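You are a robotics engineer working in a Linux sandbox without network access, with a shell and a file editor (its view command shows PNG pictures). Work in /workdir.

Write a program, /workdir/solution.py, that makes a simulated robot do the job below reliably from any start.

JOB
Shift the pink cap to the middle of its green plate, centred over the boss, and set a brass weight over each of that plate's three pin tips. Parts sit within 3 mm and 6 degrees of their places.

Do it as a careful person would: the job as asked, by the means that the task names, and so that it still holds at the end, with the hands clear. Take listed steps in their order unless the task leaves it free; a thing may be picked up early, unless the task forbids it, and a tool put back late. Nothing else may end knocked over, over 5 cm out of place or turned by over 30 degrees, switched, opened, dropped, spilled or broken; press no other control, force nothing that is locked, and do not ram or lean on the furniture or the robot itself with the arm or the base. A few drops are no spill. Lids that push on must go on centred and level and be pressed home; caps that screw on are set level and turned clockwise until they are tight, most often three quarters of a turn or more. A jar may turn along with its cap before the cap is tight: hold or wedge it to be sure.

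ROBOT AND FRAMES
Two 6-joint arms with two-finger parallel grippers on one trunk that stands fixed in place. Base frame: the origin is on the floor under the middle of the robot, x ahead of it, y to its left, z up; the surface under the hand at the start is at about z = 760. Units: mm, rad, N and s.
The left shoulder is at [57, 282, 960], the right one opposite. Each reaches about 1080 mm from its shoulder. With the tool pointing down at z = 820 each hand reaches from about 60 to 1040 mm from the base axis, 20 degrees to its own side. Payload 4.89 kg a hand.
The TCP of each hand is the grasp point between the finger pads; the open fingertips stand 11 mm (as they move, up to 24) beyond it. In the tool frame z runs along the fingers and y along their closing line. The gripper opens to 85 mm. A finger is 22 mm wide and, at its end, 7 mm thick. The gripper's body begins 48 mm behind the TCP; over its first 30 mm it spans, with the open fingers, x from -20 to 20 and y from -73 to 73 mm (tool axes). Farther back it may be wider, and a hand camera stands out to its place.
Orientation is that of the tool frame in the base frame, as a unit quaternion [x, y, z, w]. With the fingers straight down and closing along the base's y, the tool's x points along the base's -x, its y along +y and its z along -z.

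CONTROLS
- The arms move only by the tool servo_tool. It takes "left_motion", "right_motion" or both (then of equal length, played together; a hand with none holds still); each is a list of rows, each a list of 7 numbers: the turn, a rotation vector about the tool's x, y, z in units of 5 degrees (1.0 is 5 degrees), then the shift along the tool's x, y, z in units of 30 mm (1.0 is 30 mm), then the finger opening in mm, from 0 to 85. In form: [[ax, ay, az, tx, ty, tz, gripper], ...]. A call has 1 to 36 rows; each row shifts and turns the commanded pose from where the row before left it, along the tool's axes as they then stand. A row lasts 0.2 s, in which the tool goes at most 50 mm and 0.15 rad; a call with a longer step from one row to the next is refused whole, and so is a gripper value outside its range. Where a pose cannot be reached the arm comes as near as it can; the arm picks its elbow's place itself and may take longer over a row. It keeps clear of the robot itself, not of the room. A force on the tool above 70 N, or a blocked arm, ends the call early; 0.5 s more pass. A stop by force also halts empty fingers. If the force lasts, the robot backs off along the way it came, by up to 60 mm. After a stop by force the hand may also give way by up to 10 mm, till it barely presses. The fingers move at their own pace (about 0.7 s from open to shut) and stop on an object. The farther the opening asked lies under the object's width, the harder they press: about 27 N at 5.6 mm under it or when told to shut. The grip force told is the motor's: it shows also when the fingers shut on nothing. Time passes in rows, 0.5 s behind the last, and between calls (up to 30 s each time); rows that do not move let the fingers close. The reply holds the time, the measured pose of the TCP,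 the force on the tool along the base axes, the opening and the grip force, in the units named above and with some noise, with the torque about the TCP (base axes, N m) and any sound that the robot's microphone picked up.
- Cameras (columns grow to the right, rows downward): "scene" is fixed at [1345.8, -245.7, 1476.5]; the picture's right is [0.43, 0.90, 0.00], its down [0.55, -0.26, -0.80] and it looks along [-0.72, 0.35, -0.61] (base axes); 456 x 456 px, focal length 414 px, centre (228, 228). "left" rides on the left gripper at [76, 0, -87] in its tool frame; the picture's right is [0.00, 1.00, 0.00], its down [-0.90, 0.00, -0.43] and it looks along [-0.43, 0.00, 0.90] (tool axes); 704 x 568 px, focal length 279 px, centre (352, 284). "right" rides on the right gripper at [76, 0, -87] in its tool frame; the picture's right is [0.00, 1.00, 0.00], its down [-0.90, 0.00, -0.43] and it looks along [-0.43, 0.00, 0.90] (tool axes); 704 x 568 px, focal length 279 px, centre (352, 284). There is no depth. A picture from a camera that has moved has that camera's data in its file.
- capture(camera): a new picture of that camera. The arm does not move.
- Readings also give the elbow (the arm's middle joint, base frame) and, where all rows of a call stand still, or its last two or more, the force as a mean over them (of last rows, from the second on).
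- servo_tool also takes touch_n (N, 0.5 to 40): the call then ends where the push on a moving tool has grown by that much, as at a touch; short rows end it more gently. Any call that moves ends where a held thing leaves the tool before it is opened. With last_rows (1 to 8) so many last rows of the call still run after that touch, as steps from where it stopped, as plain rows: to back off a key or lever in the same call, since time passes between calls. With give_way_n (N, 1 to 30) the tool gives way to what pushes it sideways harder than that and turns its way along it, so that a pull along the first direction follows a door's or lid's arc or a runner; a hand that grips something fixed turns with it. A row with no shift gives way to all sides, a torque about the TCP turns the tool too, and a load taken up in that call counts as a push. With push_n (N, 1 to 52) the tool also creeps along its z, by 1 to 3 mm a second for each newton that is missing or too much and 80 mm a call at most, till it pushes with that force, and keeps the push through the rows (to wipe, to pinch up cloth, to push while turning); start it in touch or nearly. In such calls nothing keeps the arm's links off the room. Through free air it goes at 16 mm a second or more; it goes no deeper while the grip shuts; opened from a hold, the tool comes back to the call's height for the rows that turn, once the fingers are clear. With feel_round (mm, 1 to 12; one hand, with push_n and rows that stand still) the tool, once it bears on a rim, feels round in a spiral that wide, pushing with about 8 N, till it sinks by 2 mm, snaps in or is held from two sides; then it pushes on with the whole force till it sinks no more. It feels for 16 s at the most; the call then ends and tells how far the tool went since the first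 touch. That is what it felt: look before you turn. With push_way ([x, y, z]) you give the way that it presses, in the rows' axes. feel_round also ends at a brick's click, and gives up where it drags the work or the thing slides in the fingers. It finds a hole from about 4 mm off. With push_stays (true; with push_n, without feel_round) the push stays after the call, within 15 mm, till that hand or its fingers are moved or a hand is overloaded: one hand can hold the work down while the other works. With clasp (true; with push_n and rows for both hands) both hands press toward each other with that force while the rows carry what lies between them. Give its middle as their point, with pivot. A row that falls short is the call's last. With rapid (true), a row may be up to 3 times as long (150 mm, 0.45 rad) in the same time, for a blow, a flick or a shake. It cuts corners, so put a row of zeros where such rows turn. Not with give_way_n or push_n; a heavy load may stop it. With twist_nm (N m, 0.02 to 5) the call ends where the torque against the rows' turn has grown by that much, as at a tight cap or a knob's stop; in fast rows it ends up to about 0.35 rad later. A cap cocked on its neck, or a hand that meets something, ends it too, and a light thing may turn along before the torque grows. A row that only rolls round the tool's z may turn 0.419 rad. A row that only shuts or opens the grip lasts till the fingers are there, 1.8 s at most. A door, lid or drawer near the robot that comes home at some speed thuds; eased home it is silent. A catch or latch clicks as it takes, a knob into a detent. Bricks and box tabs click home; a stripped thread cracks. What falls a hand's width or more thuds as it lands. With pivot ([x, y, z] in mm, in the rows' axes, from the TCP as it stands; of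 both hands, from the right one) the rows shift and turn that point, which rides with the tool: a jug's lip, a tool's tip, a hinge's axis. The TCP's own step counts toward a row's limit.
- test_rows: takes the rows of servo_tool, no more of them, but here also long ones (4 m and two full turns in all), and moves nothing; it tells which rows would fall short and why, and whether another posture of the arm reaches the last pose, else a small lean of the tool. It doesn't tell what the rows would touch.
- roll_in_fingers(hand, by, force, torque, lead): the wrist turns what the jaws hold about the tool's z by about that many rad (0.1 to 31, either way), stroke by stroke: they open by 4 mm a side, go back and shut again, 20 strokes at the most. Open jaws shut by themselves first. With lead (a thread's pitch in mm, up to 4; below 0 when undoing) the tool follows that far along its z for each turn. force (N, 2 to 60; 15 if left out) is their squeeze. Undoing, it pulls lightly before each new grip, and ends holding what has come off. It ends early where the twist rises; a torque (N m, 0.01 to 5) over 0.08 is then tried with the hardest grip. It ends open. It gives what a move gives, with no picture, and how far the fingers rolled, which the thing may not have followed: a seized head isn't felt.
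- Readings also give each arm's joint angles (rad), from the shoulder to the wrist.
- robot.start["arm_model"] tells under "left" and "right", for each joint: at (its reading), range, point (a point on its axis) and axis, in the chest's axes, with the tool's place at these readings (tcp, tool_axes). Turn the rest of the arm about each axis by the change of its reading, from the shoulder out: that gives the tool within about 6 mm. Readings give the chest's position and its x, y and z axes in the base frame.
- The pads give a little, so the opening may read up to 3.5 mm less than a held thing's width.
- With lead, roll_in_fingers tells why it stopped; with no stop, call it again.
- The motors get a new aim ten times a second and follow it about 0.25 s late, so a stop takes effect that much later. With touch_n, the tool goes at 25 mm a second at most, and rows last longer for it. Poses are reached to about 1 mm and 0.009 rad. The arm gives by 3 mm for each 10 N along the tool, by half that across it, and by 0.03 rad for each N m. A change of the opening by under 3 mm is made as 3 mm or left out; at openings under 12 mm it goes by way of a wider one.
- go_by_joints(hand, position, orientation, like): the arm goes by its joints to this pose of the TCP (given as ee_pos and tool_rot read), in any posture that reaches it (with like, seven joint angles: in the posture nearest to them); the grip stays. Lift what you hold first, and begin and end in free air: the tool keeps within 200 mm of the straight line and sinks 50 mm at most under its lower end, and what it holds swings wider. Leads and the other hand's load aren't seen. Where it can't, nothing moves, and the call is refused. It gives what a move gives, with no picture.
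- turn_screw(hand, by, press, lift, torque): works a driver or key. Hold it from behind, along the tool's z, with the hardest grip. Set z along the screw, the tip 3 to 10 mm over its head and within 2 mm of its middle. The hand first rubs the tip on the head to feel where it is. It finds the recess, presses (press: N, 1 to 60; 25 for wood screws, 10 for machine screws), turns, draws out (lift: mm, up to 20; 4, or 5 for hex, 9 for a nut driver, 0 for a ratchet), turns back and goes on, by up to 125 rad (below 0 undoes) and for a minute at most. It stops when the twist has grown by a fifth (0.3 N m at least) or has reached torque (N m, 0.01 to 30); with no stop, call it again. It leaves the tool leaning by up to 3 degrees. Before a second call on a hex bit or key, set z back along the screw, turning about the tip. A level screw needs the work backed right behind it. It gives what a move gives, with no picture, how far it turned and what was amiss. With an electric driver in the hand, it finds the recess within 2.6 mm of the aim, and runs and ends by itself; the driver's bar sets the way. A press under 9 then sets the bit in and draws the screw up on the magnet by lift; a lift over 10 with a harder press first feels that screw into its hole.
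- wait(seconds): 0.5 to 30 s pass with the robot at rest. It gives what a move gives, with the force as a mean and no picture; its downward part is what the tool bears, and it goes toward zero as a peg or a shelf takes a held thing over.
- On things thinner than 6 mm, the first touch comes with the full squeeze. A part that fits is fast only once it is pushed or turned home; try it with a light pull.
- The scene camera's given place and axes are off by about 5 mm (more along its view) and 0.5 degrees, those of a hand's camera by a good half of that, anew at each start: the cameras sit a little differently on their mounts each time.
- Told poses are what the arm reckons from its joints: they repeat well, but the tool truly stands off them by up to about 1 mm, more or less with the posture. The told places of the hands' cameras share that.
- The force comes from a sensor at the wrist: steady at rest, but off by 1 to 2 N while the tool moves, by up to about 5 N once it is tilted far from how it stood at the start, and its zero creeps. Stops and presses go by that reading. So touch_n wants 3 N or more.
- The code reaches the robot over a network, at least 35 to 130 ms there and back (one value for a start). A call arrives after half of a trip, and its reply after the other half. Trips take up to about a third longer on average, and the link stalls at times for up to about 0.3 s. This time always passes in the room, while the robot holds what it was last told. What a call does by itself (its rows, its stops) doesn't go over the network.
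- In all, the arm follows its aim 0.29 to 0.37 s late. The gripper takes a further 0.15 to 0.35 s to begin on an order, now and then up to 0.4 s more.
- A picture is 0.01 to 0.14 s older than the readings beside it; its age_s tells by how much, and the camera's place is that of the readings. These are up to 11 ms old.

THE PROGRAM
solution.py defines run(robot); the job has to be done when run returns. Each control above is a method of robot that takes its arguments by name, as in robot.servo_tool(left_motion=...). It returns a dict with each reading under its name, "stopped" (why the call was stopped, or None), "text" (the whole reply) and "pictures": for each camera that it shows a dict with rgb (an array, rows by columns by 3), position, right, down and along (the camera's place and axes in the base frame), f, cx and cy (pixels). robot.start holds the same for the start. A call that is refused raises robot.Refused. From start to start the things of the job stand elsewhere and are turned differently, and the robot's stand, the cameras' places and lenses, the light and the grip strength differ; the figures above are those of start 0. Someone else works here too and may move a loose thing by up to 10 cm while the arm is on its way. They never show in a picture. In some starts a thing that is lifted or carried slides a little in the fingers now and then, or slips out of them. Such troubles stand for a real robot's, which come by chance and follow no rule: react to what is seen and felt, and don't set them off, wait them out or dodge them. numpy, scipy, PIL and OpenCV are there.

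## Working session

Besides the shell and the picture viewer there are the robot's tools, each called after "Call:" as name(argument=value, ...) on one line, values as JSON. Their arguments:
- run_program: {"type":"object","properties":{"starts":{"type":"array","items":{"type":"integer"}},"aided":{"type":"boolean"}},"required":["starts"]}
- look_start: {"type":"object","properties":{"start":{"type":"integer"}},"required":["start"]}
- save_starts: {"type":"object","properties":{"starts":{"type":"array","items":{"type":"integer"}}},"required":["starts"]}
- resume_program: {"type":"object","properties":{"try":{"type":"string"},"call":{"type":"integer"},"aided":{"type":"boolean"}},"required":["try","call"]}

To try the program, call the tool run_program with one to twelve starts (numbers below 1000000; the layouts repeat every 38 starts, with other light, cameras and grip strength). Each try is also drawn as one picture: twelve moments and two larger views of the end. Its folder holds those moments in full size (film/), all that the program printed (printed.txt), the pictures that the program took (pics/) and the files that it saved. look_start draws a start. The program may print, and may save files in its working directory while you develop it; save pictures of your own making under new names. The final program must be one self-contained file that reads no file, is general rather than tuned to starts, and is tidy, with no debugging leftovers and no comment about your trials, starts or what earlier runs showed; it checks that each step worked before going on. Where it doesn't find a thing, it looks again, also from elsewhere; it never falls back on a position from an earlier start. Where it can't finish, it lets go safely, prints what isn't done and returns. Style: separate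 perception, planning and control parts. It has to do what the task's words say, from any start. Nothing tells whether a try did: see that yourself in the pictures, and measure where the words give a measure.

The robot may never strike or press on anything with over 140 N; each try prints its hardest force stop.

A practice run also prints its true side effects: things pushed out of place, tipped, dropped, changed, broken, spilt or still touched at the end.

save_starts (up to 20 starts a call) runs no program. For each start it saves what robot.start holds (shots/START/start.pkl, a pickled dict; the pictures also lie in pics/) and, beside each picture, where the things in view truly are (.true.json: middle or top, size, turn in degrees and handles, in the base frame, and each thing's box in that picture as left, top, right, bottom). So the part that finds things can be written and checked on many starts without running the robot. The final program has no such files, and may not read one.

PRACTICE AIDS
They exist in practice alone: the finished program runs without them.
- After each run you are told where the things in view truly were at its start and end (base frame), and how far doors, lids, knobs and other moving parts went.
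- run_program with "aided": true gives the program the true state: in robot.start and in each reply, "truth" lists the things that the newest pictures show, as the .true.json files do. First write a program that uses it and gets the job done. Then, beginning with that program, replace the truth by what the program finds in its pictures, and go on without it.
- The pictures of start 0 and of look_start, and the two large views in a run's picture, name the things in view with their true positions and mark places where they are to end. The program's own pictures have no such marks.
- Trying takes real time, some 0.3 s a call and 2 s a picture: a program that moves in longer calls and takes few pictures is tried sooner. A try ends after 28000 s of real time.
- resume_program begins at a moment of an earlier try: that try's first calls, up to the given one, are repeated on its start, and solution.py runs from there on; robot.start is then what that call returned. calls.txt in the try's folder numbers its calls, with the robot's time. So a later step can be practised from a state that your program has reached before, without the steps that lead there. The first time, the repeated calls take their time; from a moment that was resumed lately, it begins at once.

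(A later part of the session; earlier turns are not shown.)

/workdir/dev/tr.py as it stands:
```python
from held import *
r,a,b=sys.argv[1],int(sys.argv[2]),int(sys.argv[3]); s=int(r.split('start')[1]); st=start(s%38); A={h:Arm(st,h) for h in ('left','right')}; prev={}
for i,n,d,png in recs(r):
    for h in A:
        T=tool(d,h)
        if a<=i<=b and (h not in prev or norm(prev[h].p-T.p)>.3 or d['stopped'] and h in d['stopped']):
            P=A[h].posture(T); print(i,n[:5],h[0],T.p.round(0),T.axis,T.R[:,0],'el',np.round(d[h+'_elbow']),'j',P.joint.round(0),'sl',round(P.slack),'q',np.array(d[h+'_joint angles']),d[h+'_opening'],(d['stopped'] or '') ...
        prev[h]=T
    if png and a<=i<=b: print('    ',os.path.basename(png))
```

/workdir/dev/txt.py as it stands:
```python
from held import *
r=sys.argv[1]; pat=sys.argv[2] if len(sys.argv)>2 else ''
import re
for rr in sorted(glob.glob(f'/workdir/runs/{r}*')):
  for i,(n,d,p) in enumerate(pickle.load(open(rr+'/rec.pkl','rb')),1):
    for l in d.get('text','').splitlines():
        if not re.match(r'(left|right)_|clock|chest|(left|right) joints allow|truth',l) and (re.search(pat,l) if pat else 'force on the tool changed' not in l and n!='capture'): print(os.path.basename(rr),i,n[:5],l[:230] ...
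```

Call:
run_program(starts=[195,196,197,198,199,200,201,202,203,204,205,206])

```text
start 195: the program ran to its end; ended at 282 s after 126 calls; force stops 0; side effects: none; picture: runs/026_start195/film.png
truly, at the start (base frame, mm): pink cap middle [821.0, 133.0, 817.0], turned 167.0 degrees; brass weight middle [570.0, -230.0, 775.0], turned 162.0 degrees; brass weight middle [453.0, -263.0, 775.0], turned -114.0 degrees; brass weight middle [527.0, -278.0, 775.0], turned -121.0 degrees; batch card middle [615.0, 135.0, 760.0], its own corners [[558.0, 65.0, 760.0], [662.0, 57.0, 760.0], [673.0, 205.0, 760.0], [568.0, 212.0, 760.0]], 100% lying open; sponge middle [610.0, -420.0, 776.0]; hex key middle [600.0, -35.0, 762.0], turned -65.0 degrees; ink pad middle [615.0, 295.0, 768.0], turned -90.0 degrees
truly, at the end (base frame, mm): pink cap middle [931.0, 123.0, 815.0], turned -41.0 degrees; brass weight middle [817.0, 30.0, 817.0], turned -172.0 degrees; brass weight middle [1028.0, 30.0, 817.0], turned -92.0 degrees; brass weight middle [1029.0, 148.0, 817.0], turned -75.0 degrees; scrap tin middle [585.0, -785.0, 785.0], turned -90.0 degrees; sample cup middle [660.0, -610.0, 793.0], turned -90.0 degrees
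truly, parts that move: short fixture drawer slides from 0 (shut) to 420 (open) mm: 0 at the start, 0 to 0 on the way, 0 at the end; bench scale tare button slides from 0 (shut) to 2 (open) mm: -0 at the start, -0 to -0 on the way, -0 at the end
Trouble: stopped in row 8 (left hand): the held thing left the tool.
Trouble: the weight is no longer where it was seen.
Trouble: stopped in row 5 (left hand): the held thing left the tool.
Done: the cap and the three weights are in place.

start 196: the program ran to its end; ended at 928 s after 336 calls; force stops 0; side effects: none; picture: runs/026_start196/film.png
truly, at the start (base frame, mm): pink cap middle [778.0, 48.0, 817.0], turned 55.0 degrees; brass weight middle [558.0, -188.0, 775.0], turned -96.0 degrees; brass weight middle [505.0, -236.0, 775.0], turned -147.0 degrees; brass weight middle [443.0, -244.0, 775.0], turned -154.0 degrees; sponge middle [560.0, -470.0, 776.0]; batch card middle [565.0, 85.0, 760.0], its own corners [[507.0, 15.0, 760.0], [612.0, 7.0, 760.0], [623.0, 155.0, 760.0], [518.0, 162.0, 760.0]], 100% lying open; ink pad middle [565.0, 245.0, 768.0], turned -90.0 degrees; blank left-hand green plate middle [773.0, -261.0, 767.0], turned -88.0 degrees; rubber stamp middle [585.0, 360.0, 799.0], turned -85.0 degrees; bench scale tare button middle [701.0, -596.0, 779.0], slid to -0.0 (shut 0.0, open 2.0); hex key middle [550.0, -85.0, 762.0], turned -65.0 degrees; bench scale middle [800.0, -525.0, 769.0], turned -90.0 degrees; sample cup middle [610.0, -660.0, 793.0], turned -90.0 degrees; glued left-hand green plate middle [917.0, 76.0, 805.0], turned -90.0 degrees
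truly, at the end (base frame, mm): pink cap middle [882.0, 73.0, 815.0], turned 58.0 degrees; brass weight middle [978.0, -20.0, 817.0], turned -73.0 degrees; brass weight middle [1067.0, -196.0, 702.0], turned 108.0 degrees; brass weight middle [979.0, 98.0, 817.0], turned -120.0 degrees; sample cup middle [610.0, -660.0, 793.0], turned -90.0 degrees; sponge middle [560.0, -470.0, 776.0]; scrap tin middle [535.0, -835.0, 785.0], turned -90.0 degrees; sample cup middle [650.0, -745.0, 793.0], turned -90.0 degrees
truly, parts that move: bench scale tare button slides from 0 (shut) to 2 (open) mm: -0 at the start, -0 to -0 on the way, -0 at the end; short fixture drawer slides from 0 (shut) to 420 (open) mm: 0 at the start, 0 to 0 on the way, 0 at the end; glue pump slides from 0 (shut) to 13 (open) mm: -0 at the start, -0 to -0 on the way, -0 at the end
Trouble: the weight is no longer where it was seen.
Trouble: stopped in row 12 (left hand): the held thing left the tool.
Trouble: stopped in row 8 (left hand): the held thing left the tool.
Trouble: stopped in row 5 (left hand): the held thing left the tool.
There is no weight that can be taken.
There is no weight that can be taken.
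Not done: a weight over the near corner pin.

start 197: the program ran to its end; ended at 216 s after 97 calls; force stops 0; side effects: none; picture: runs/026_start197/film.png
truly, at the start (base frame, mm): pink cap middle [852.0, 55.0, 816.0], turned 148.0 degrees; brass weight middle [487.0, -134.0, 775.0], turned 112.0 degrees; brass weight middle [665.0, -57.0, 775.0], turned 57.0 degrees; brass weight middle [448.0, -241.0, 775.0], turned 143.0 degrees; batch card middle [565.0, 135.0, 760.0], its own corners [[508.0, 65.0, 760.0], [612.0, 57.0, 760.0], [623.0, 205.0, 760.0], [518.0, 212.0, 760.0]], 100% lying open; sponge middle [560.0, -420.0, 776.0]; ink pad middle [565.0, 295.0, 768.0], turned -90.0 degrees; blank left-hand green plate middle [773.0, -211.0, 767.0], turned -88.0 degrees; hex key middle [550.0, -35.0, 762.0], turned -65.0 degrees; rubber stamp middle [585.0, 410.0, 799.0], turned -85.0 degrees
truly, at the end (base frame, mm): pink cap middle [881.0, 124.0, 815.0], turned -165.0 degrees; brass weight middle [977.0, 31.0, 817.0], turned 147.0 degrees; brass weight middle [979.0, 148.0, 817.0], turned 65.0 degrees; brass weight middle [767.0, 31.0, 817.0], turned 173.0 degrees; sample cup middle [610.0, -610.0, 793.0], turned -90.0 degrees; scrap tin middle [535.0, -785.0, 785.0], turned -90.0 degrees; sponge middle [560.0, -420.0, 776.0]; sample cup middle [650.0, -695.0, 793.0], turned -90.0 degrees; rubber stamp middle [585.0, 410.0, 799.0], turned -85.0 degrees
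truly, parts that move: short fixture drawer slides from 0 (shut) to 420 (open) mm: 0 at the start, 0 to 0.3 on the way, 0.2 at the end; bench scale tare button slides from 0 (shut) to 2 (open) mm: -0 at the start, -0 to -0 on the way, -0 at the end
Done: the cap and the three weights are in place.

start 198: the program ran to its end; ended at 226 s after 101 calls; force stops 0; side effects: none; picture: runs/026_start198/film.png
truly, at the start (base frame, mm): pink cap middle [861.0, 49.0, 816.0], turned -171.0 degrees; brass weight middle [546.0, -261.0, 775.0], turned 123.0 degrees; brass weight middle [630.0, -387.0, 775.0], turned 83.0 degrees; brass weight middle [666.0, -284.0, 775.0], turned 53.0 degrees; batch card middle [665.0, 85.0, 760.0], its own corners [[607.0, 15.0, 760.0], [712.0, 7.0, 760.0], [723.0, 155.0, 760.0], [618.0, 162.0, 760.0]], 100% lying open; hex key middle [650.0, -85.0, 762.0], turned -65.0 degrees; sponge middle [660.0, -470.0, 776.0]; ink pad middle [665.0, 245.0, 768.0], turned -90.0 degrees; sample cup middle [710.0, -660.0, 793.0], turned -90.0 degrees; bench scale tare button middle [801.0, -596.0, 779.0], slid to -0.0 (shut 0.0, open 2.0); rubber stamp middle [685.0, 360.0, 799.0], turned -85.0 degrees; sample cup middle [750.0, -745.0, 793.0], turned -90.0 degrees; bench scale middle [900.0, -525.0, 769.0], turned -90.0 degrees
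truly, at the end (base frame, mm): pink cap middle [980.0, 74.0, 815.0], turned -169.0 degrees; brass weight middle [1078.0, -20.0, 817.0], turned 75.0 degrees; brass weight middle [867.0, -20.0, 817.0], turned 111.0 degrees; brass weight middle [1078.0, 98.0, 817.0], turned 100.0 degrees
truly, parts that move: bench scale tare button slides from 0 (shut) to 2 (open) mm: -0 at the start, -0 to -0 on the way, -0 at the end; short fixture drawer slides from 0 (shut) to 420 (open) mm: 0 at the start, 0 to 0 on the way, 0 at the end
Done: the cap and the three weights are in place.

start 199: the program ran to its end; ended at 200 s after 95 calls; force stops 0; side effects: none; picture: runs/026_start199/film.png
truly, at the start (base frame, mm): pink cap middle [783.0, 151.0, 817.0], turned 152.0 degrees; brass weight middle [549.0, -195.0, 775.0], turned -47.0 degrees; brass weight middle [540.0, -108.0, 775.0], turned 149.0 degrees; brass weight middle [430.0, -72.0, 775.0], turned 168.0 degrees; sponge middle [560.0, -370.0, 776.0]; batch card middle [565.0, 185.0, 760.0], its own corners [[508.0, 115.0, 760.0], [612.0, 107.0, 760.0], [623.0, 255.0, 760.0], [518.0, 262.0, 760.0]], 100% lying open; ink pad middle [565.0, 345.0, 768.0], turned -90.0 degrees; rubber stamp middle [585.0, 460.0, 799.0], turned -85.0 degrees; glued left-hand green plate middle [917.0, 176.0, 805.0], turned -90.0 degrees; blank left-hand green plate middle [773.0, -161.0, 767.0], turned -88.0 degrees; hex key middle [550.0, 15.0, 762.0], turned -65.0 degrees; bench scale tare button middle [701.0, -496.0, 779.0], slid to -0.0 (shut 0.0, open 2.0); sample cup middle [610.0, -560.0, 793.0], turned -90.0 degrees; short fixture drawer middle [891.0, 305.0, 750.0], slid to 0.0 (shut 0.0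, open 420.0)
truly, at the end (base frame, mm): pink cap middle [882.0, 174.0, 815.0], turned 155.0 degrees; brass weight middle [979.0, 198.0, 817.0], turned -11.0 degrees; brass weight middle [978.0, 81.0, 817.0], turned -172.0 degrees; brass weight middle [766.0, 81.0, 817.0], turned -169.0 degrees; scrap tin middle [535.0, -735.0, 785.0], turned -90.0 degrees; sample cup middle [610.0, -560.0, 793.0], turned -90.0 degrees; mixing stick middle [633.0, -750.0, 831.0], turned -90.0 degrees; rubber stamp middle [585.0, 460.0, 799.0], turned -85.0 degrees; sample cup middle [650.0, -645.0, 793.0], turned -90.0 degrees; stick pot middle [650.0, -750.0, 797.0], turned -90.0 degrees
truly, parts that move: bench scale tare button slides from 0 (shut) to 2 (open) mm: -0 at the start, -0 to -0 on the way, -0 at the end; short fixture drawer slides from 0 (shut) to 420 (open) mm: 0 at the start, 0 to 0 on the way, 0 at the end
Done: the cap and the three weights are in place.

start 200: the program ran to its end; ended at 450 s after 192 calls; force stops 0; side effects: none; picture: runs/026_start200/film.png
truly, at the start (base frame, mm): pink cap middle [756.0, 255.0, 772.0], turned -13.0 degrees; brass weight middle [546.0, 88.0, 775.0], turned -53.0 degrees; brass weight middle [605.0, -65.0, 775.0], turned 46.0 degrees; brass weight middle [669.0, -13.0, 775.0], turned -71.0 degrees; batch card middle [665.0, 285.0, 760.0], its own corners [[607.0, 215.0, 760.0], [712.0, 208.0, 760.0], [723.0, 355.0, 760.0], [618.0, 362.0, 760.0]], 100% lying open; ink pad middle [665.0, 445.0, 768.0], turned -90.0 degrees; hex key middle [650.0, 115.0, 762.0], turned -65.0 degrees; sponge middle [660.0, -270.0, 776.0]; rubber stamp middle [685.0, 560.0, 799.0], turned -85.0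 degrees
truly, at the end (base frame, mm): pink cap middle [982.0, 274.0, 815.0], turned -151.0 degrees; brass weight middle [546.0, 88.0, 775.0], turned -53.0 degrees; brass weight middle [602.0, -66.0, 775.0], turned 43.0 degrees; scrap tin middle [635.0, -635.0, 785.0], turned -90.0 degrees
truly, parts that move: short fixture drawer slides from 0 (shut) to 420 (open) mm: 0 at the start, 0 to 0 on the way, 0 at the end; bench scale tare button slides from 0 (shut) to 2 (open) mm: -0 at the start, -0 to -0 on the way, -0 at the end
Trouble: the cap is no longer where it was seen.
Trouble: stopped in row 7 (left hand): the held thing left the tool.
Trouble: stopped in row 6 (left hand): the held thing left the tool.
Trouble: stopped in row 8 (left hand): the held thing left the tool.
Trouble: the left hand did not get where it was sent.
Trouble: the left hand did not get where it was sent.
Trouble: the left hand did not get where it was sent.
Trouble: the left hand did not get where it was sent.
Not done: a weight over the far corner pin; a weight over the pin of the far side; a weight over the near corn

start 201: the program ran to its end; ended at 278 s after 120 calls; force stops 0; side effects: none; picture: runs/026_start201/film.png
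truly, at the start (base frame, mm): pink cap middle [873.0, 129.0, 816.0], turned 22.0 degrees; brass weight middle [527.0, -229.0, 775.0], turned -92.0 degrees; brass weight middle [426.0, -33.0, 775.0], turned 69.0 degrees; brass weight middle [553.0, -132.0, 775.0], turned 48.0 degrees; sponge middle [560.0, -370.0, 776.0]; bench scale tare button middle [701.0, -496.0, 779.0], slid to -0.0 (shut 0.0, open 2.0); bench scale middle [800.0, -425.0, 769.0], turned -90.0 degrees; sample cup middle [610.0, -560.0, 793.0], turned -90.0 degrees; glue pump middle [867.0, -615.0, 934.0], slid to -0.0 (shut 0.0, open 13.0); blank left-hand green plate middle [773.0, -161.0, 767.0], turned -88.0 degrees; sample cup middle [650.0, -645.0, 793.0], turned -90.0 degrees; batch card middle [565.0, 185.0, 760.0], its own corners [[508.0, 115.0, 760.0], [612.0, 107.0, 760.0], [623.0, 255.0, 760.0], [518.0, 262.0, 760.0]], 100% lying open; glue pot middle [885.0, -615.0, 831.0], turned -90.0 degrees; hex key middle [550.0, 15.0, 762.0], turned -65.0 degrees; ink pad middle [565.0, 345.0, 768.0], turned -90.0 degrees; mixing stick middle [633.0, -750.0, 831.0], turned -90.0 degrees
truly, at the end (base frame, mm): pink cap middle [882.0, 173.0, 815.0], turned 25.0 degrees; brass weight middle [979.0, 198.0, 817.0], turned -23.0 degrees; brass weight middle [766.0, 81.0, 817.0], turned 90.0 degrees; brass weight middle [978.0, 81.0, 817.0], turned 92.0 degrees; scrap tin middle [535.0, -735.0, 785.0], turned -90.0 degrees; sample cup middle [610.0, -560.0, 793.0], turned -90.0 degrees; mixing stick middle [633.0, -750.0, 831.0], turned -90.0 degrees; rubber stamp middle [585.0, 460.0, 799.0], turned -85.0 degrees; sample cup middle [650.0, -645.0, 793.0], turned -90.0 degrees; stick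 pot middle [650.0, -750.0, 797.0], turned -90.0 degrees; sponge middle [560.0, -370.0, 776.0]
truly, parts that move: bench scale tare button slides from 0 (shut) to 2 (open) mm: -0 at the start, -0 to -0 on the way, -0 at the end; glue pump slides from 0 (shut) to 13 (open) mm: -0 at the start, -0 to -0 on the way, -0 at the end; short fixture drawer slides from 0 (shut) to 420 (open) mm: 0 at the start, 0 to 0 on the way, 0 at the end
Trouble: stopped in row 6 (left hand): the held thing left the tool.
Done: the cap and the three weights are in place.

start 202: the program ran to its end; ended at 220 s after 97 calls; force stops 0; side effects: none; picture: runs/026_start202/film.png
truly, at the start (base frame, mm): pink cap middle [797.0, 122.0, 817.0], turned -67.0 degrees; brass weight middle [539.0, -205.0, 775.0], turned -14.0 degrees; brass weight middle [395.0, -29.0, 775.0], turned 66.0 degrees; brass weight middle [376.0, -137.0, 775.0], turned 16.0 degrees; batch card middle [565.0, 185.0, 760.0], its own corners [[508.0, 115.0, 760.0], [612.0, 107.0, 760.0], [623.0, 255.0, 760.0], [518.0, 262.0, 760.0]], 100% lying open; hex key middle [550.0, 15.0, 762.0], turned -65.0 degrees; sponge middle [560.0, -370.0, 776.0]; ink pad middle [565.0, 345.0, 768.0], turned -90.0 degrees; blank left-hand green plate middle [773.0, -161.0, 767.0], turned -88.0 degrees; rubber stamp middle [585.0, 460.0, 799.0], turned -85.0 degrees
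truly, at the end (base frame, mm): pink cap middle [882.0, 174.0, 815.0], turned -81.0 degrees; brass weight middle [978.0, 81.0, 817.0], turned 27.0 degrees; brass weight middle [767.0, 81.0, 817.0], turned 90.0 degrees; brass weight middle [979.0, 198.0, 817.0], turned 58.0 degrees; scrap tin middle [535.0, -735.0, 785.0], turned -90.0 degrees; sample cup middle [610.0, -560.0, 793.0], turned -90.0 degrees; mixing stick middle [633.0, -750.0, 831.0], turned -90.0 degrees; rubber stamp middle [585.0, 460.0, 799.0], turned -85.0 degrees; sample cup middle [650.0, -645.0, 793.0], turned -90.0 degrees; stick pot middle [650.0, -750.0, 797.0], turned -90.0 degrees
truly, parts that move: short fixture drawer slides from 0 (shut) to 420 (open) mm: 0 at the start, 0 to 0.2 on the way, 0.2 at the end; bench scale tare button slides from 0 (shut) to 2 (open) mm: -0 at the start, -0 to -0 on the way, -0 at the end
Done: the cap and the three weights are in place.

start 203: the program ran to its end; ended at 268 s after 121 calls; force stops 0; side effects: none; picture: runs/026_start203/film.png
truly, at the start (base frame, mm): pink cap middle [789.0, -37.0, 771.0], turned -154.0 degrees; brass weight middle [646.0, -161.0, 775.0], turned 101.0 degrees; brass weight middle [568.0, -236.0, 775.0], turned 153.0 degrees; brass weight middle [634.0, -266.0, 775.0], turned -117.0 degrees; batch card middle [665.0, 135.0, 760.0], its own corners [[608.0, 65.0, 760.0], [712.0, 57.0, 760.0], [723.0, 205.0, 760.0], [618.0, 212.0, 760.0]], 100% lying open; sponge middle [660.0, -420.0, 776.0]; hex key middle [650.0, -35.0, 762.0], turned -65.0 degrees; ink pad middle [665.0, 295.0, 768.0], turned -90.0 degrees; bench scale tare button middle [801.0, -546.0, 779.0], slid to -0.0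 (shut 0.0, open 2.0); sample cup middle [710.0, -610.0, 793.0], turned -90.0 degrees; rubber stamp middle [685.0, 410.0, 799.0], turned -85.0 degrees; blank left-hand green plate middle [873.0, -211.0, 767.0], turned -88.0 degrees
truly, at the end (base frame, mm): pink cap middle [982.0, 124.0, 815.0], turned -19.0 degrees; brass weight middle [1078.0, 148.0, 817.0], turned 144.0 degrees; brass weight middle [867.0, 31.0, 817.0], turned -179.0 degrees; brass weight middle [1078.0, 31.0, 817.0], turned -24.0 degrees
truly, parts that move: bench scale tare button slides from 0 (shut) to 2 (open) mm: -0 at the start, -0 to -0 on the way, -0 at the end; short fixture drawer slides from 0 (shut) to 420 (open) mm: 0 at the start, 0 to 0 on the way, 0 at the end
Trouble: the cap is no longer where it was seen.
Done: the cap and the three weights are in place.

start 204: the program ran to its end; ended at 684 s after 292 calls; force stops 0; side effects: none; picture: runs/026_start204/film.png
truly, at the start (base frame, mm): pink cap middle [801.0, 71.0, 796.0], turned -173.0 degrees; brass weight middle [447.0, -238.0, 775.0], turned 104.0 degrees; brass weight middle [398.0, -44.0, 775.0], turned -153.0 degrees; brass weight middle [450.0, -45.0, 775.0], turned -132.0 degrees; ink pad middle [615.0, 345.0, 768.0], turned -90.0 degrees; rubber stamp middle [635.0, 460.0, 799.0], turned -85.0 degrees; sponge middle [610.0, -370.0, 776.0]; batch card middle [615.0, 185.0, 760.0], its own corners [[558.0, 115.0, 760.0], [662.0, 107.0, 760.0], [673.0, 255.0, 760.0], [568.0, 262.0, 760.0]], 100% lying open; bench scale tare button middle [751.0, -496.0, 779.0], slid to -0.0 (shut 0.0, open 2.0); sample cup middle [660.0, -560.0, 793.0], turned -90.0 degrees; bench scale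 middle [850.0, -425.0, 769.0], turned -90.0 degrees; blank left-hand green plate middle [823.0, -161.0, 767.0], turned -88.0 degrees; glued left-hand green plate middle [967.0, 176.0, 805.0], turned -90.0 degrees; hex key middle [600.0, 15.0, 762.0], turned -65.0 degrees; sample cup middle [700.0, -645.0, 793.0], turned -90.0 degrees; short fixture drawer middle [941.0, 305.0, 750.0], slid to 0.0 (shut 0.0, open 420.0)
truly, at the end (base frame, mm): pink cap middle [932.0, 174.0, 815.0], turned -63.0 degrees; brass weight middle [1029.0, 198.0, 817.0], turned 94.0 degrees; brass weight middle [816.0, 81.0, 817.0], turned -166.0 degrees; brass weight middle [1028.0, 80.0, 817.0], turned -101.0 degrees; scrap tin middle [585.0, -735.0, 785.0], turned -90.0 degrees; sample cup middle [660.0, -560.0, 793.0], turned -90.0 degrees; rubber stamp middle [635.0, 461.0, 799.0], turned -85.0 degrees; mixing stick middle [683.0, -750.0, 831.0], turned -90.0 degrees
truly, parts that move: bench scale tare button slides from 0 (shut) to 2 (open) mm: -0 at the start, -0 to -0 on the way, -0 at the end; short fixture drawer slides from 0 (shut) to 420 (open) mm: 0 at the start, 0 to 0 on the way, 0 at the end
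Trouble: stopped in row 4 (left hand): the held thing left the tool.
Trouble: stopped in row 29 (left hand): the held thing left the tool.
Trouble: stopped in row 9 (left hand): the held thing left the tool.
Trouble: stopped in row 7 (left hand): the held thing left the tool.
Trouble: stopped in row 7 (left hand): the held thing left the tool.
Trouble: stopped in row 4 (left hand): the held thing left the tool.
Trouble: the left hand did not get where it was sent.
Trouble: stopped in row 8 (left hand): the held thing left the tool.
Done: the cap and the three weights are in place.

start 205: the program ran to its end; ended at 274 s after 121 calls; force stops 0; side effects: none; picture: runs/026_start205/film.png
truly, at the start (base frame, mm): pink cap middle [756.0, 116.0, 773.0], turned -94.0 degrees; brass weight middle [534.0, -179.0, 775.0], turned 91.0 degrees; brass weight middle [649.0, -155.0, 775.0], turned -146.0 degrees; brass weight middle [597.0, -196.0, 775.0], turned 73.0 degrees; sponge middle [660.0, -420.0, 776.0]; blank left-hand green plate middle [873.0, -211.0, 767.0], turned -88.0 degrees; ink pad middle [665.0, 295.0, 768.0], turned -90.0 degrees; batch card middle [665.0, 135.0, 760.0], its own corners [[608.0, 65.0, 760.0], [712.0, 57.0, 760.0], [723.0, 205.0, 760.0], [618.0, 212.0, 760.0]], 100% lying open; bench scale tare button middle [801.0, -546.0, 779.0], slid to -0.0 (shut 0.0, open 2.0); hex key middle [650.0, -35.0, 762.0], turned -65.0 degrees; bench scale middle [900.0, -475.0, 769.0], turned -90.0 degrees; sample cup middle [710.0, -610.0, 793.0], turned -90.0 degrees; rubber stamp middle [685.0, 410.0, 799.0], turned -85.0 degrees
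truly, at the end (base frame, mm): pink cap middle [981.0, 124.0, 815.0], turned -124.0 degrees; brass weight middle [1078.0, 148.0, 817.0], turned 139.0 degrees; brass weight middle [1079.0, 31.0, 817.0], turned -101.0 degrees; brass weight middle [866.0, 31.0, 817.0], turned 94.0 degrees
truly, parts that move: bench scale tare button slides from 0 (shut) to 2 (open) mm: -0 at the start, -0 to -0 on the way, -0 at the end; short fixture drawer slides from 0 (shut) to 420 (open) mm: 0 at the start, 0 to 0.1 on the way, 0.1 at the end
Trouble: the cap is no longer where it was seen.
Done: the cap and the three weights are in place.

start 206: the program ran to its end; ended at 217 s after 99 calls; force stops 0; side effects: none; picture: runs/026_start206/film.png
truly, at the start (base frame, mm): pink cap middle [861.0, 227.0, 816.0], turned 140.0 degrees; brass weight middle [641.0, -37.0, 775.0], turned -132.0 degrees; brass weight middle [626.0, -97.0, 775.0], turned -38.0 degrees; brass weight middle [586.0, 4.0, 775.0], turned 99.0 degrees; sponge middle [660.0, -270.0, 776.0]; hex key middle [650.0, 115.0, 762.0], turned -65.0 degrees; batch card middle [665.0, 285.0, 760.0], its own corners [[608.0, 215.0, 760.0], [712.0, 207.0, 760.0], [723.0, 355.0, 760.0], [618.0, 362.0, 760.0]], 100% lying open; ink pad middle [665.0, 445.0, 768.0], turned -90.0 degrees; blank left-hand green plate middle [873.0, -61.0, 767.0], turned -88.0 degrees
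truly, at the end (base frame, mm): pink cap middle [981.0, 273.0, 815.0], turned 146.0 degrees; brass weight middle [1079.0, 298.0, 817.0], turned -99.0 degrees; brass weight middle [867.0, 181.0, 817.0], turned -14.0 degrees; brass weight middle [1078.0, 180.0, 817.0], turned 123.0 degrees; scrap tin middle [635.0, -635.0, 785.0], turned -90.0 degrees
truly, parts that move: short fixture drawer slides from 0 (shut) to 420 (open) mm: 0 at the start, 0 to 0 on the way, 0 at the end; bench scale tare button slides from 0 (shut) to 2 (open) mm: -0 at the start, -0 to -0 on the way, -0 at the end
Done: the cap and the three weights are in place.
```

```bash
cd /workdir; grep -v '^neighbour' runs/026_start200/log.txt | cut -c1-200; cd dev; python txt.py 026_start200 | cut -c1-260 | grep -v 'sank and bears'
```

```text
calibrated left 4 [981.26 274.62 801.77] 874 [-0.23 -0.12 -1.02]
inspect cap [765.5  257.36 768.  ] [755.62 255.53 780.  ] [756.12 255.44 773.79] [-0.24  0.   -0.97] 1.02
move left 3.21 [461.26 276.16 797.52] [-0.43  0.75  0.5 ] pick [751.91 255.52 783.03] [ 0.65 -0.01 -0.76] [-0.76  0.01 -0.65] put [-0.45  0.78 -0.42] [-0.21  0.37  0.91]
pick cap [-2.65  0.15  0.78] held [ 1.56 -0.74 13.03] planned [ 0.86 -0.1  11.48] 73.3 31.1
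slid [ 1.48 -0.17  2.25] 0.05
put cap True [-0.14  0.31  0.27] slack 260.12
inspect cap [461.26 276.16 797.52] [499.98 253.15 776.  ] [497.83 255.6  772.81] [-0.  0.  1.] 0.97
move left 4.99 [981.26 274.62 814.77] [-0.  0.  1.] pick [500.31 252.86 782.89] [ 0.12 -0.13 -0.98] [ 0.66 -0.73  0.17] put [ 0.16 -0.07 -0.98] [ 0.9  -0.4   0.17]
Trouble: the cap is no longer where it was seen.
inspect cap [497.83 255.6  772.81] [503.73 348.23 772.  ] [501.82 345.93 772.6 ] [0. 0. 1.] 0.95
move left 5.09 [981.26 274.62 814.77] [-0.  0.  1.] pick [502.77 342.36 782.68] [ 0.04 -0.17 -0.98] [ 0.25 -0.95  0.17] put [ 0.16 -0.07 -0.98] [ 0.9  -0.4   0.17]
pick cap [ 0.26 -0.12  0.28] held [-3.49  0.92  9.06] planned [-5.57  0.22  9.25] 72.0 24.7
slid [-0.1   0.26 -0.44] 0.01
put cap True [ 0.6  -0.16 -0.39] slack 26.92
audit the cap over the boss [ 0.43 -0.06 -0.33] 0.94
inspect weight [671.04 -14.13 776.  ] [667.78 -12.78 780.  ] [668.48 -12.51 775.39] [-0.  0.  1.] 1.11
move left 2.08 [1077.88  180.94  816.77] [-0.  0.  1.] pick [666.33  -2.4  793.04] [ 0.15 -0.69 -0.71] [ 0.15 -0.69  0.71] put [ 0.59 -0.39 -0.71] [ 0.59 -0.39  0.71]
pick weight [0.04 0.6  0.01] held [-3.89  0.95 20.49] planned [-4.77  0.16 20.2 ] 23.7 31.4
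Trouble: stopped in row 7 (left hand): the held thing left the tool.
inspect weight [665.8   -1.3  775.39] [668.89 -11.48 780.  ] [669.46 -11.28 775.3 ] [-0. -0.  1.] 1.09
move left 2.08 [1077.88  180.94  816.77] [-0.  0.  1.] pick [667.31  -1.19 792.96] [ 0.15 -0.69 -0.71] [ 0.15 -0.69  0.71] put [ 0.59 -0.39 -0.71] [ 0.59 -0.39  0.71]
pick weight [ 0.15  0.15 -0.15] held [-4.37  0.95 20.29] planned [-5.1   0.18 19.87] 23.7 31.5
Trouble: stopped in row 6 (left hand): the held thing left the tool.
inspect weight [747.   31.9 775.3] [741.11  31.61 780.  ] [741.29  31.76 774.55] [ 0. -0.  1.] 0.98
move left 2.02 [1077.88  180.94  816.77] [-0.  0.  1.] pick [734.79  39.79 792.2 ] [ 0.44 -0.55 -0.71] [ 0.45 -0.55  0.71] put [ 0.59 -0.39 -0.71] [ 0.59 -0.39  0.71]
pick weight [0.41 0.56 0.02] held [-4.57  0.82 19.75] planned [-5.06  0.67 19.91] 23.7 31.8
slid [ 0.16 -0.11 -0.06] 0.0
put weight True [0.9  0.52 1.35] slack 28.06
round [-0.06 -0.27  1.3 ] None
round2 True [-0.03 -0.31  1.3 ] [-0.1, -0.3, 2.0]
audit the cap over the boss [ 0.56 -0.08 -0.18] 0.87
audit a weight over the far corner pin [ 2.1  -5.3  -0.08] 0.43
audit a weight over the far corner pin [ 1.89 -4.12 -0.18] 0.48
inspect weight [1077.88  180.94  816.77] [1080.74  173.42  820.  ] [1081.51  172.6   821.28] [-0.21  0.47 -0.86] 0.89
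inspect weight [669.46 -11.28 775.3 ] [603.84 -63.78 780.  ] [604.1  -64.28 775.2 ] [ 0. -0.  1.] 1.05
move left 2.16 [1077.88  180.94  816.77] [-0.  0.  1.] pick [606.77 -54.3  792.86] [-0.18 -0.68 -0.71] [-0.18 -0.68  0.71] put [ 0.59 -0.39 -0.71] [ 0.59 -0.39  0.71]
pick weight [-0.04 -0.08 -0.06] held [-4.38  0.99 20.65] planned [-5.24 -0.02 19.73] 23.7 31.2
Trouble: stopped in row 8 (left hand): the held thing left the tool.
inspect weight [607.1 -53.9 775.2] [600.96 -60.65 780.  ] [601.36 -60.84 775.25] [0. 0. 1.] 1.09
move left 2.17 [1077.88  180.94  816.77] [-0.  0.  1.] pick [604.56 -51.01 792.9 ] [-0.22 -0.67 -0.71] [-0.22 -0.67  0.71] put [ 0.59 -0.39 -0.71] [ 0.59 -0.39  0.71]
pick weight [ 0.26  0.3  -0.06] held [-5.09  0.93 20.55] planned [-4.92  0.16 20.05] 23.7 31.2
Trouble: the left hand did not get where it was sent.
inspect weight [601.36 -60.84 775.25] [600.42 -61.49 780.  ] [601.05 -61.38 775.32] [-0. -0.  1.] 1.1
move left 2.99 [1077.88  180.94  816.77] [-0.  0.  1.] pick [602.67 -71.59 792.98] [-0.11  0.7  -0.71] [ 0.11 -0.7  -0.71] put [ 0.71  0.03 -0.71] [-0.71 -0.03 -0.71]
pick weight [0.   1.76 0.  ] held [ 5.28  0.82 19.84] planned [ 6.41  0.28 18.56] 23.7 31.7
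Trouble: the left hand did not get where it was sent.
inspect weight [601.05 -61.38 775.32] [600.99 -62.42 780.  ] [601.66 -62.31 775.33] [-0. -0.  1.] 1.11
move left 3.81 [1077.88  180.94  816.77] [-0.  0.  1.] pick [604.04 -51.13 792.04] [-0.16 -0.75 -0.64] [-0.13 -0.63  0.77] put [ 0.74 -0.2  -0.64] [ 0.62 -0.17  0.77]
pick weight [ 0.19  0.15 -0.07] held [-5.26  0.87 20.29] planned [-5.33  0.15 19.64] 23.7 31.5
Trouble: the left hand did not get where it was sent.
inspect weight [601.66 -62.31 775.33] [600.79 -63.51 780.  ] [601.29 -63.51 775.27] [ 0. -0.  1.] 1.11
move left 5.11 [1077.88  180.94  816.77] [-0.  0.  1.] pick [603.67 -52.32 791.98] [-0.16 -0.75 -0.64] [-0.13 -0.63  0.77] put [ 0.48 -0.6  -0.64] [ 0.4  -0.5   0.77]
pick weight [0.04 0.19 0.01] held [-3.88  0.83 19.54] planned [-5.32 -0.   19.64] 23.7 31.6
Trouble: the left hand did not get where it was sent.
Not done: a weight over the far corner pin; a weight over the pin of the far side; a weight over the near corner pin.
026_start200 67 servo stopped in row 7 (left hand): the held thing left the tool; the commanded pose is now the measured one
026_start200 80 servo stopped in row 6 (left hand): the held thing left the tool; the commanded pose is now the measured one
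026_start200 97 servo the left tool went since the first touch: [-0.5, -0.7, 0.0]
026_start200 124 servo stopped in row 8 (left hand): the held thing left the tool; the commanded pose is now the measured one
```

```bash
cd /workdir; grep -v '^neighbour' runs/026_start196/log.txt | cut -c1-200 | head -70; cd dev; cat t26.py; python t26.py 026
```

```text
calibrated left 4 [881.1   75.19 802.81] 919 [-5.3   0.68 -6.94]
inspect cap [769.46  48.86 820.  ] [776.51  48.84 816.  ] [777.27  48.61 815.75] [0. 0. 1.] 0.86
move left 4.35 [881.1   75.19 815.81] [-0.  0.  1.] pick [777.27  48.61 824.98] [-0. -0. -1.] [ 0.67 -0.74 -0.  ] put [ 0. -0. -1.] [ 0.71 -0.71  0.  ]
pick cap [0.21 0.77 0.27] held [ 1.13 -0.4   7.81] planned [0.43 0.67 9.23] 71.5 32.3
slid [-0.03  0.43 -0.52] 0.01
put cap True [ 0.44  0.25 -0.53] slack 29.2
audit the cap over the boss [ 0.08 -0.69 -0.44] 0.9
inspect weight [ 505.43 -228.63  776.  ] [ 504.35 -235.4   780.  ] [ 505.24 -235.35  775.28] [-0.  0.  1.] 1.0
move left 1.95 [977.92 -18.29 817.81] [-0.  0.  1.] pick [ 503.2  -227.72  794.53] [ 0.15 -0.55 -0.82] [ 0.21 -0.79  0.57] put [ 0.38 -0.43 -0.82] [ 0.55 -0.61  0.57]
Trouble: the weight is no longer where it was seen.
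inspect weight [ 505.24 -235.35  775.28] [ 468.89 -279.65  780.  ] [ 469.1  -280.18  775.17] [ 0. -0.  1.] 0.95
move left 1.95 [977.92 -18.29 817.81] [-0.  0.  1.] pick [ 467.87 -272.39  794.42] [ 0.09 -0.57 -0.82] [ 0.13 -0.81  0.57] put [ 0.38 -0.43 -0.82] [ 0.55 -0.61  0.57]
pick weight [0.75 0.38 0.04] held [-5.5  -0.36 19.91] planned [-4.37  0.8  20.44] 24.0 33.1
Trouble: stopped in row 12 (left hand): the held thing left the tool.
inspect weight [ 772.4  -122.3   775.17] [ 703.26 -166.28  784.  ] [ 703.49 -166.66  779.67] [-0.   -0.01  1.  ] 0.82
move left 1.76 [977.92 -18.29 817.81] [-0.  0.  1.] pick [ 699.83 -159.73  798.94] [ 0.26 -0.51 -0.82] [ 0.37 -0.73  0.57] put [ 0.38 -0.43 -0.82] [ 0.55 -0.61  0.57]
pick weight [ 0.41  0.07 -0.02] held [-3.28 -0.36 20.37] planned [-4.68  0.4  20.22] 23.5 32.8
Trouble: stopped in row 8 (left hand): the held thing left the tool.
inspect weight [823.5  -92.8  779.67] [ 767.19 -131.32  780.  ] [ 767.56 -131.17  775.21] [-0.  0.  1.] 0.93
move left 2.21 [977.92 -18.29 817.81] [-0.  0.  1.] pick [ 763.98 -124.15  794.46] [ 0.26 -0.51 -0.82] [ 0.37 -0.73  0.57] put [ 0.38 -0.43 -0.82] [ 0.55 -0.61  0.57]
pick weight [0.41 0.3  0.  ] held [-3.88 -0.53 20.02] planned [-4.52  0.5  20.34] 24.0 33.4
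Trouble: stopped in row 5 (left hand): the held thing left the tool.
inspect weight [ 703.49 -166.66  779.67] [ 558.21 -189.25  780.  ] [ 558.26 -187.24  775.19] [0. 0. 1.] 0.9
move left 1.71 [977.92 -18.29 817.81] [-0.  0.  1.] pick [ 555.84 -179.74  794.44] [ 0.18 -0.55 -0.82] [ 0.25 -0.78  0.57] put [ 0.38 -0.43 -0.82] [ 0.55 -0.61  0.57]
pick weight [0.71 0.   0.02] held [-3.77 -0.5  20.43] planned [-4.76  0.68 20.17] 24.0 33.1
slid [ 0.07 -0.05 -0.62] 0.0
put weight True [-0.21  1.01 -1.01] slack 29.81
audit the cap over the boss [ 0.35 -0.52 -0.22] 0.86
audit a weight over the far corner pin [-0.15 -0.8   0.39] 0.89
inspect weight [ 469.1  -280.18  775.17] [ 443.45 -243.65  784.  ] [ 443.33 -243.3   775.33] [-0.  0.  1.] 0.95
move left 1.4 [978.02  99.01 817.81] [-0.  0.  1.] pick [ 442.54 -239.58  796.12] [ 0.07 -0.33 -0.94] [ 0.2  -0.92  0.34] put [ 0.25 -0.23 -0.94] [ 0.7  -0.63  0.34]
pick weight [ 0.45  0.3  -0.06] held [-3.64 -0.33 22.45] planned [-3.35  0.5  20.9 ] 23.5 32.7
slid [ 0.09  0.05 -2.88] 0.0
put weight True [ 0.06 -0.2   0.53] slack 25.5
audit the cap over the boss [ 0.05 -0.7  -0.37] 0.87
audit a weight over the far corner pin [-0.73 -0.67  0.49] 0.89
audit a weight over the pin of the far side [ 0.05 -0.61  0.16] 0.85
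inspect weight [1055.72  -35.84  776.  ] [1060.85 -134.78  760.  ] [1067.58 -195.99  701.5 ] [0.96 0.05 0.27] 0.61
inspect weight [1055.72  -35.84  776.  ] [1039.96 -168.45  760.  ] [1066.83 -194.11  703.71] [ 0.73 -0.52 -0.44] 0.89
inspect weight [ 568.05 -453.18  776.  ] [ 576.64 -458.07  760.  ] [ 584.19 -461.36  771.9 ] [-0.43  0.9   0.  ] 0.25
inspect weight [ 568.05 -453.18  776.  ] [ 542.27 -459.12  760.  ] [ 532.56 -442.73  771.89] [-0.19  0.98  0.  ] 0.21
inspect weight [ 568.05 -453.18  776.  ] [ 576.64 -458.07  760.  ] [ 584.19 -461.36  771.9 ] [-0.43  0.9   0.  ] 0.25
inspect weight [ 568.05 -453.18  776.  ] [ 542.27 -459.12  760.  ] [ 530.96 -437.95  774.94] [-0.  0.  1.] 0.22
inspect weight [ 568.05 -453.18  776.  ] [ 546.78 -424.24  776.  ] [ 553.03 -437.86  771.92] [-0.19  0.98 -0.  ] 0.14
inspect weight [1009.33  -55.61  776.  ] [1056.86 -139.9   760.  ] [1068.88 -188.49  710.03] [-0.32 -0.62 -0.71] 0.61
inspect weight [1009.33  -55.61  776.  ] [1031.17 -171.61  760.  ] [1066.79 -194.65  703.32] [ 0.74 -0.51 -0.43] 0.9
calibrated right 4 [881.89  73.61 801.55] 784 [-1.38 -0.37  2.39]
inspect weight [ 596.79 -436.78  804.  ] [ 575.94 -459.4   760.  ] [ 575.54 -468.81  738.45] [ 0.62 -0.71  0.34] 0.13
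inspect weight [ 596.79 -436.78  804.  ] [ 543.04 -452.41  760.  ] [ 533.36 -442.8   771.89] [-0.18  0.98  0.  ] 0.23
inspect weight [ 596.79 -436.78  804.  ] [ 575.94 -459.4   760.  ] [ 575.54 -468.81  738.45] [ 0.62 -0.71  0.34] 0.13
inspect weight [ 596.79 -436.78  804.  ] [ 549.64 -424.21  772.  ] [ 541.1  -434.54  771.91] [-0.89 -0.46  0.  ] 0.16
inspect weight [ 596.79 -436.78  804.  ] [ 543.04 -452.41  760.  ] [ 535.99 -436.99  771.92] [0.98 0.2  0.  ] 0.24
inspect weight [1005.16 -210.98  776.  ] [1031.59 -197.03  760.  ] [1067.65 -195.21  703.31] [ 0.8  -0.43 -0.41] 0.89
inspect weight [ 552.39 -433.69  760.  ] [ 544.65 -457.42  760.  ] [ 530.64 -437.54  774.93] [-0. -0.  1.] 0.32
inspect weight [ 552.39 -433.69  760.  ] [ 572.07 -454.47  760.  ] [ 583.02 -458.65  771.9 ] [-0.42  0.91  0.  ] 0.25
inspect weight [ 552.39 -433.69  760.  ] [ 545.57 -423.83  780.  ] [ 539.39 -435.64  771.9 ] [-0.78 -0.62 -0.  ] 0.22
inspect weight [ 552.39 -433.69  760.  ] [ 544.65 -457.42  760.  ] [ 530.8  -437.87  774.91] [-0.  0.  1.] 0.31
inspect weight [ 552.39 -433.69  760.  ] [ 572.07 -454.47  760.  ] [ 583.02 -458.65  771.9 ] [-0.42  0.91  0.  ] 0.25
inspect weight [1007.74  -87.47  776.  ] [1057.85 -145.82  760.  ] [1067.27 -195.24  702.49] [ 0.75 -0.5  -0.43] 0.88
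inspect weight [549.82 352.42 776.  ] [581.17 339.58 776.  ] [584.84 341.71 775.08] [ 0. -0.  1.] 0.37
inspect weight [549.82 352.42 776.  ] [586.49 370.26 776.  ] [586.76 380.23 771.96] [-0.98 -0.19 -0.  ] 0.3
inspect weight [549.82 352.42 776.  ] [581.17 339.58 776.  ] [584.93 341.75 775.1 ] [0. 0. 1.] 0.41
inspect weight [549.82 352.42 776.  ] [586.49 370.26 776.  ] [586.72 360.47 817.05] [-0.  0.  1.] 0.5
There is no weight that can be taken.
inspect weight [1007.74  -87.47  776.  ] [1057.94 -145.27  760.  ] [1067.28 -195.22  702.67] [ 0.75 -0.5  -0.44] 0.84
inspect weight [ 568.75 -453.03  776.  ] [ 576.66 -458.05  760.  ] [ 576.06 -461.19  764.93] [ 0.91  0.2  -0.36] 0.08
inspect weight [ 568.75 -453.03  776.  ] [ 542.32 -459.56  760.  ] [ 532.54 -443.01  771.9 ] [-0.18  0.98  0.  ] 0.2
inspect weight [ 568.75 -453.03  776.  ] [ 576.66 -458.05  760.  ] [ 576.06 -461.19  764.93] [ 0.91  0.2  -0.36] 0.08
inspect weight [ 568.75 -453.03  776.  ] [ 542.32 -459.56  760.  ] [ 530.92 -438.01  774.96] [-0.  0.  1.] 0.23
inspect weight [ 568.75 -453.03  776.  ] [ 546.33 -424.1   776.  ] [ 539.15 -435.27  771.89] [-0.89 -0.46  0.  ] 0.17
from held import *
for d in sorted(glob.glob('/workdir/runs/'+sys.argv[1]+'*')):
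    r=os.path.basename(d)
    if not os.path.exists(d+'/rec.pkl'): continue
    try: R=recs(r)
    except Exception as e: print(r,'err',e); continue
    carries=0; prevhold=False; ev=[]
    for k,(i,n,x,png) in enumerate(R):
        for h in ('left','right'):
            if x.get('stopped') and 'held thing' in x['stopped'] and (k==0 or R[k-1][2].get('stopped')!=x['stopped'] or n=='servo_tool') and n=='servo_tool' and h in x['stopped']:
                P=tool(R[k-1][2],h).p; ev.append((i,h[0],'from',P.round(0),'at',tool(x,h).p.round(0),R[k-1][2][h+'_opening'],R[k-1][2][h+'_finger_force'],'->',x[h+'_opening']))
        hold=any(x[h+'_finger_force']>8 and x[h+'_opening']>18 for h in ('left','right'))
        carries+= hold and not prevhold; prevhold=hold
    if ev:
        print(r,'carries',carries)
        for e in ev: print('    ',*e)
    else: print(r,carries,end='; ')
026_start195 carries 6
     22 l from [824. 130. 856.] at [933. 122. 884.] 72.4 23.9 -> 65.2
     62 l from [ 452. -231.  792.] at [ 452. -231.  818.] 24.0 30.0 -> 13.2
026_start196 carries 6
     50 l from [ 468. -273.  824.] at [ 772. -122.  892.] 24.0 33.2 -> 15.5
     63 l from [ 700. -160.  829.] at [824. -93. 892.] 23.2 31.7 -> 15.5
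     76 l from [ 766. -124.  824.] at [819. -95. 892.] 24.0 33.5 -> 16.0
026_start197 4; 026_start198 4; 026_start199 4; 026_start200 carries 10
     67 l from [666.  -1. 792.] at [666.  -1. 822.] 23.7 31.4 -> 13.3
     80 l from [667.  -1. 822.] at [747.  32. 892.] 23.7 31.0 -> 12.7
     124 l from [607. -54. 793.] at [607. -54. 822.] 23.7 31.2 -> 12.7
026_start201 carries 5
     42 l from [ 527. -223.  824.] at [ 590. -183.  891.] 23.6 28.2 -> 13.2
026_start202 4; 026_start203 5; 026_start204 carries 14
     42 l from [392. -36. 826.] at [406. -34. 893.] 23.5 27.0 -> 15.7
     57 l from [440. -20. 821.] at [468. 160. 892.] 23.5 25.7 -> 15.7
     106 l from [ 443. -232.  826.] at [ 621. -108.  891.] 24.1 27.6 -> 15.7
     122 l from [ 372. -166.  792.] at [ 372. -166.  822.] 24.1 27.2 -> 15.1
     135 l from [ 376. -160.  820.] at [ 434. -139.  891.] 24.1 27.6 -> 15.7
     148 l from [ 393. -152.  822.] at [ 404. -149.  892.] 24.1 27.9 -> 15.7
     266 l from [638. 123. 792.] at [639. 123. 822.] 23.5 27.6 -> 14.8
026_start205 5; 026_start206 4; 
```

```bash
cd /workdir/dev; python tr.py 026_start200 80 112 | cut -c1-130
```

```text
80 servo l [747.  32. 892.] [ 0.24 -0.65 -0.72] [ 0.25 -0.68  0.69] el [ 329.  372. 1285.] j [ 599.  202. 1024.] sl 248 q [0.15 0.
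82 servo l [747.  32. 932.] [ 0.24 -0.65 -0.72] [ 0.25 -0.68  0.69] el [ 310.  375. 1301.] j [ 599.  203. 1064.] sl 242 q [0.15 0.
83 servo l [767. 196. 892.] [ 0.32 -0.38 -0.87] [ 0.56 -0.66  0.5 ] el [ 292.  414. 1316.] j [ 596.  288. 1067.] sl 271 q [-0.    
     106_left.png
85 servo l [584.  40. 892.] [ 0.33 -0.38 -0.87] [ 0.56 -0.66  0.5 ] el [ 214.  362. 1352.] j [ 420.  161. 1057.] sl 383 q [0.32 0.
     108_left.png
87 servo l [735.  40. 837.] [ 0.44 -0.55 -0.71] [ 0.45 -0.55  0.71] el [ 349.  357. 1266.] j [550. 188. 948.] sl 292 q [0.19 0.77 
     110_left.png
89 servo l [736.  40. 792.] [ 0.44 -0.55 -0.71] [ 0.45 -0.55  0.71] el [ 374.  352. 1238.] j [551. 188. 903.] sl 288 q [0.19 0.86 
90 servo l [736.  40. 792.] [ 0.44 -0.55 -0.71] [ 0.45 -0.55  0.71] el [ 375.  352. 1237.] j [550. 188. 903.] sl 288 q [0.19 0.86 
     114_left.png
92 servo l [736.  41. 822.] [ 0.44 -0.55 -0.71] [ 0.45 -0.55  0.71] el [ 357.  355. 1257.] j [550. 189. 933.] sl 291 q [0.19 0.8  
93 servo l [1070.  187.  853.] [ 0.59 -0.39 -0.71] [ 0.59 -0.39  0.71] el [ 473.  411. 1062.] j [850. 281. 961.] sl 26 q [0.01 1.3
     117_left.png
95 servo l [1069.  187.  843.] [ 0.59 -0.39 -0.71] [ 0.59 -0.39  0.71] el [ 473.  411. 1059.] j [849. 281. 950.] sl 27 q [0.01 1.3
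96 servo l [1069.  187.  835.] [ 0.59 -0.39 -0.7 ] [ 0.59 -0.39  0.71] el [ 474.  411. 1054.] j [849. 281. 941.] sl 27 q [0.01 1.3
97 servo l [1068.  186.  835.] [ 0.59 -0.4  -0.7 ] [ 0.58 -0.39  0.71] el [ 474.  411. 1054.] j [849. 282. 940.] sl 27 q [0.01 1.3
97 servo r [ 359. -610. 1100.] [ 0. -0. -1.] [-1. -0. -0.] el [ -29. -282. 1352.] j [ 301. -528. 1342.] sl 372 q [-0.95 -0.4   0. 
98 servo l [1068.  186.  835.] [ 0.6  -0.39 -0.7 ] [ 0.58 -0.39  0.71] el [ 474.  410. 1055.] j [848. 281. 940.] sl 28 q [0.01 1.3
98 servo r [ 360. -610. 1100.] [ 0. -0. -1.] [-1. -0. -0.] el [ -29. -282. 1352.] j [ 301. -528. 1342.] sl 372 q [-0.95 -0.4   0. 
99 servo l [1068.  185.  835.] [ 0.6  -0.39 -0.7 ] [ 0.59 -0.38  0.71] el [ 474.  410. 1055.] j [848. 279. 940.] sl 28 q [0.01 1.3
100 servo l [1068.  185.  874.] [ 0.6  -0.39 -0.7 ] [ 0.59 -0.38  0.71] el [ 469.  410. 1075.] j [848. 279. 980.] sl 27 q [0.01 1.
101 servo l [1002.  378.  910.] [ 0.41 -0.28 -0.87] [ 0.73 -0.48  0.49] el [ 416.  481. 1184.] j [ 812.  427. 1083.] sl 67 q [-0.1
     127_left.png
103 servo l [882. 193. 911.] [ 0.41 -0.28 -0.87] [ 0.73 -0.48  0.5 ] el [ 354.  402. 1267.] j [ 692.  263. 1077.] sl 169 q [0.04 0
     129_left.png
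105 servo l [1042.  293.  892.] [ 0.4  -0.29 -0.87] [ 0.71 -0.5   0.5 ] el [ 455.  448. 1116.] j [ 852.  355. 1061.] sl 27 q [-0.0
     132_left.png
107 servo l [961. 167. 892.] [ 0.21 -0.15 -0.97] [ 0.79 -0.56  0.25] el [ 438.  376. 1148.] j [ 814.  213. 1104.] sl 33 q [0.1  1.
     134_left.png
109 servo l [1031.  338.  892.] [ 0.4  -0.3  -0.87] [ 0.7 -0.5  0.5] el [ 443.  468. 1138.] j [ 842.  397. 1063.] sl 40 q [-0.14  
     136_left.png
111 servo l [931. 139. 892.] [ 0.4  -0.29 -0.87] [ 0.71 -0.51  0.5 ] el [ 399.  380. 1213.] j [ 745.  218. 1058.] sl 109 q [0.1  0
     138_left.png
```

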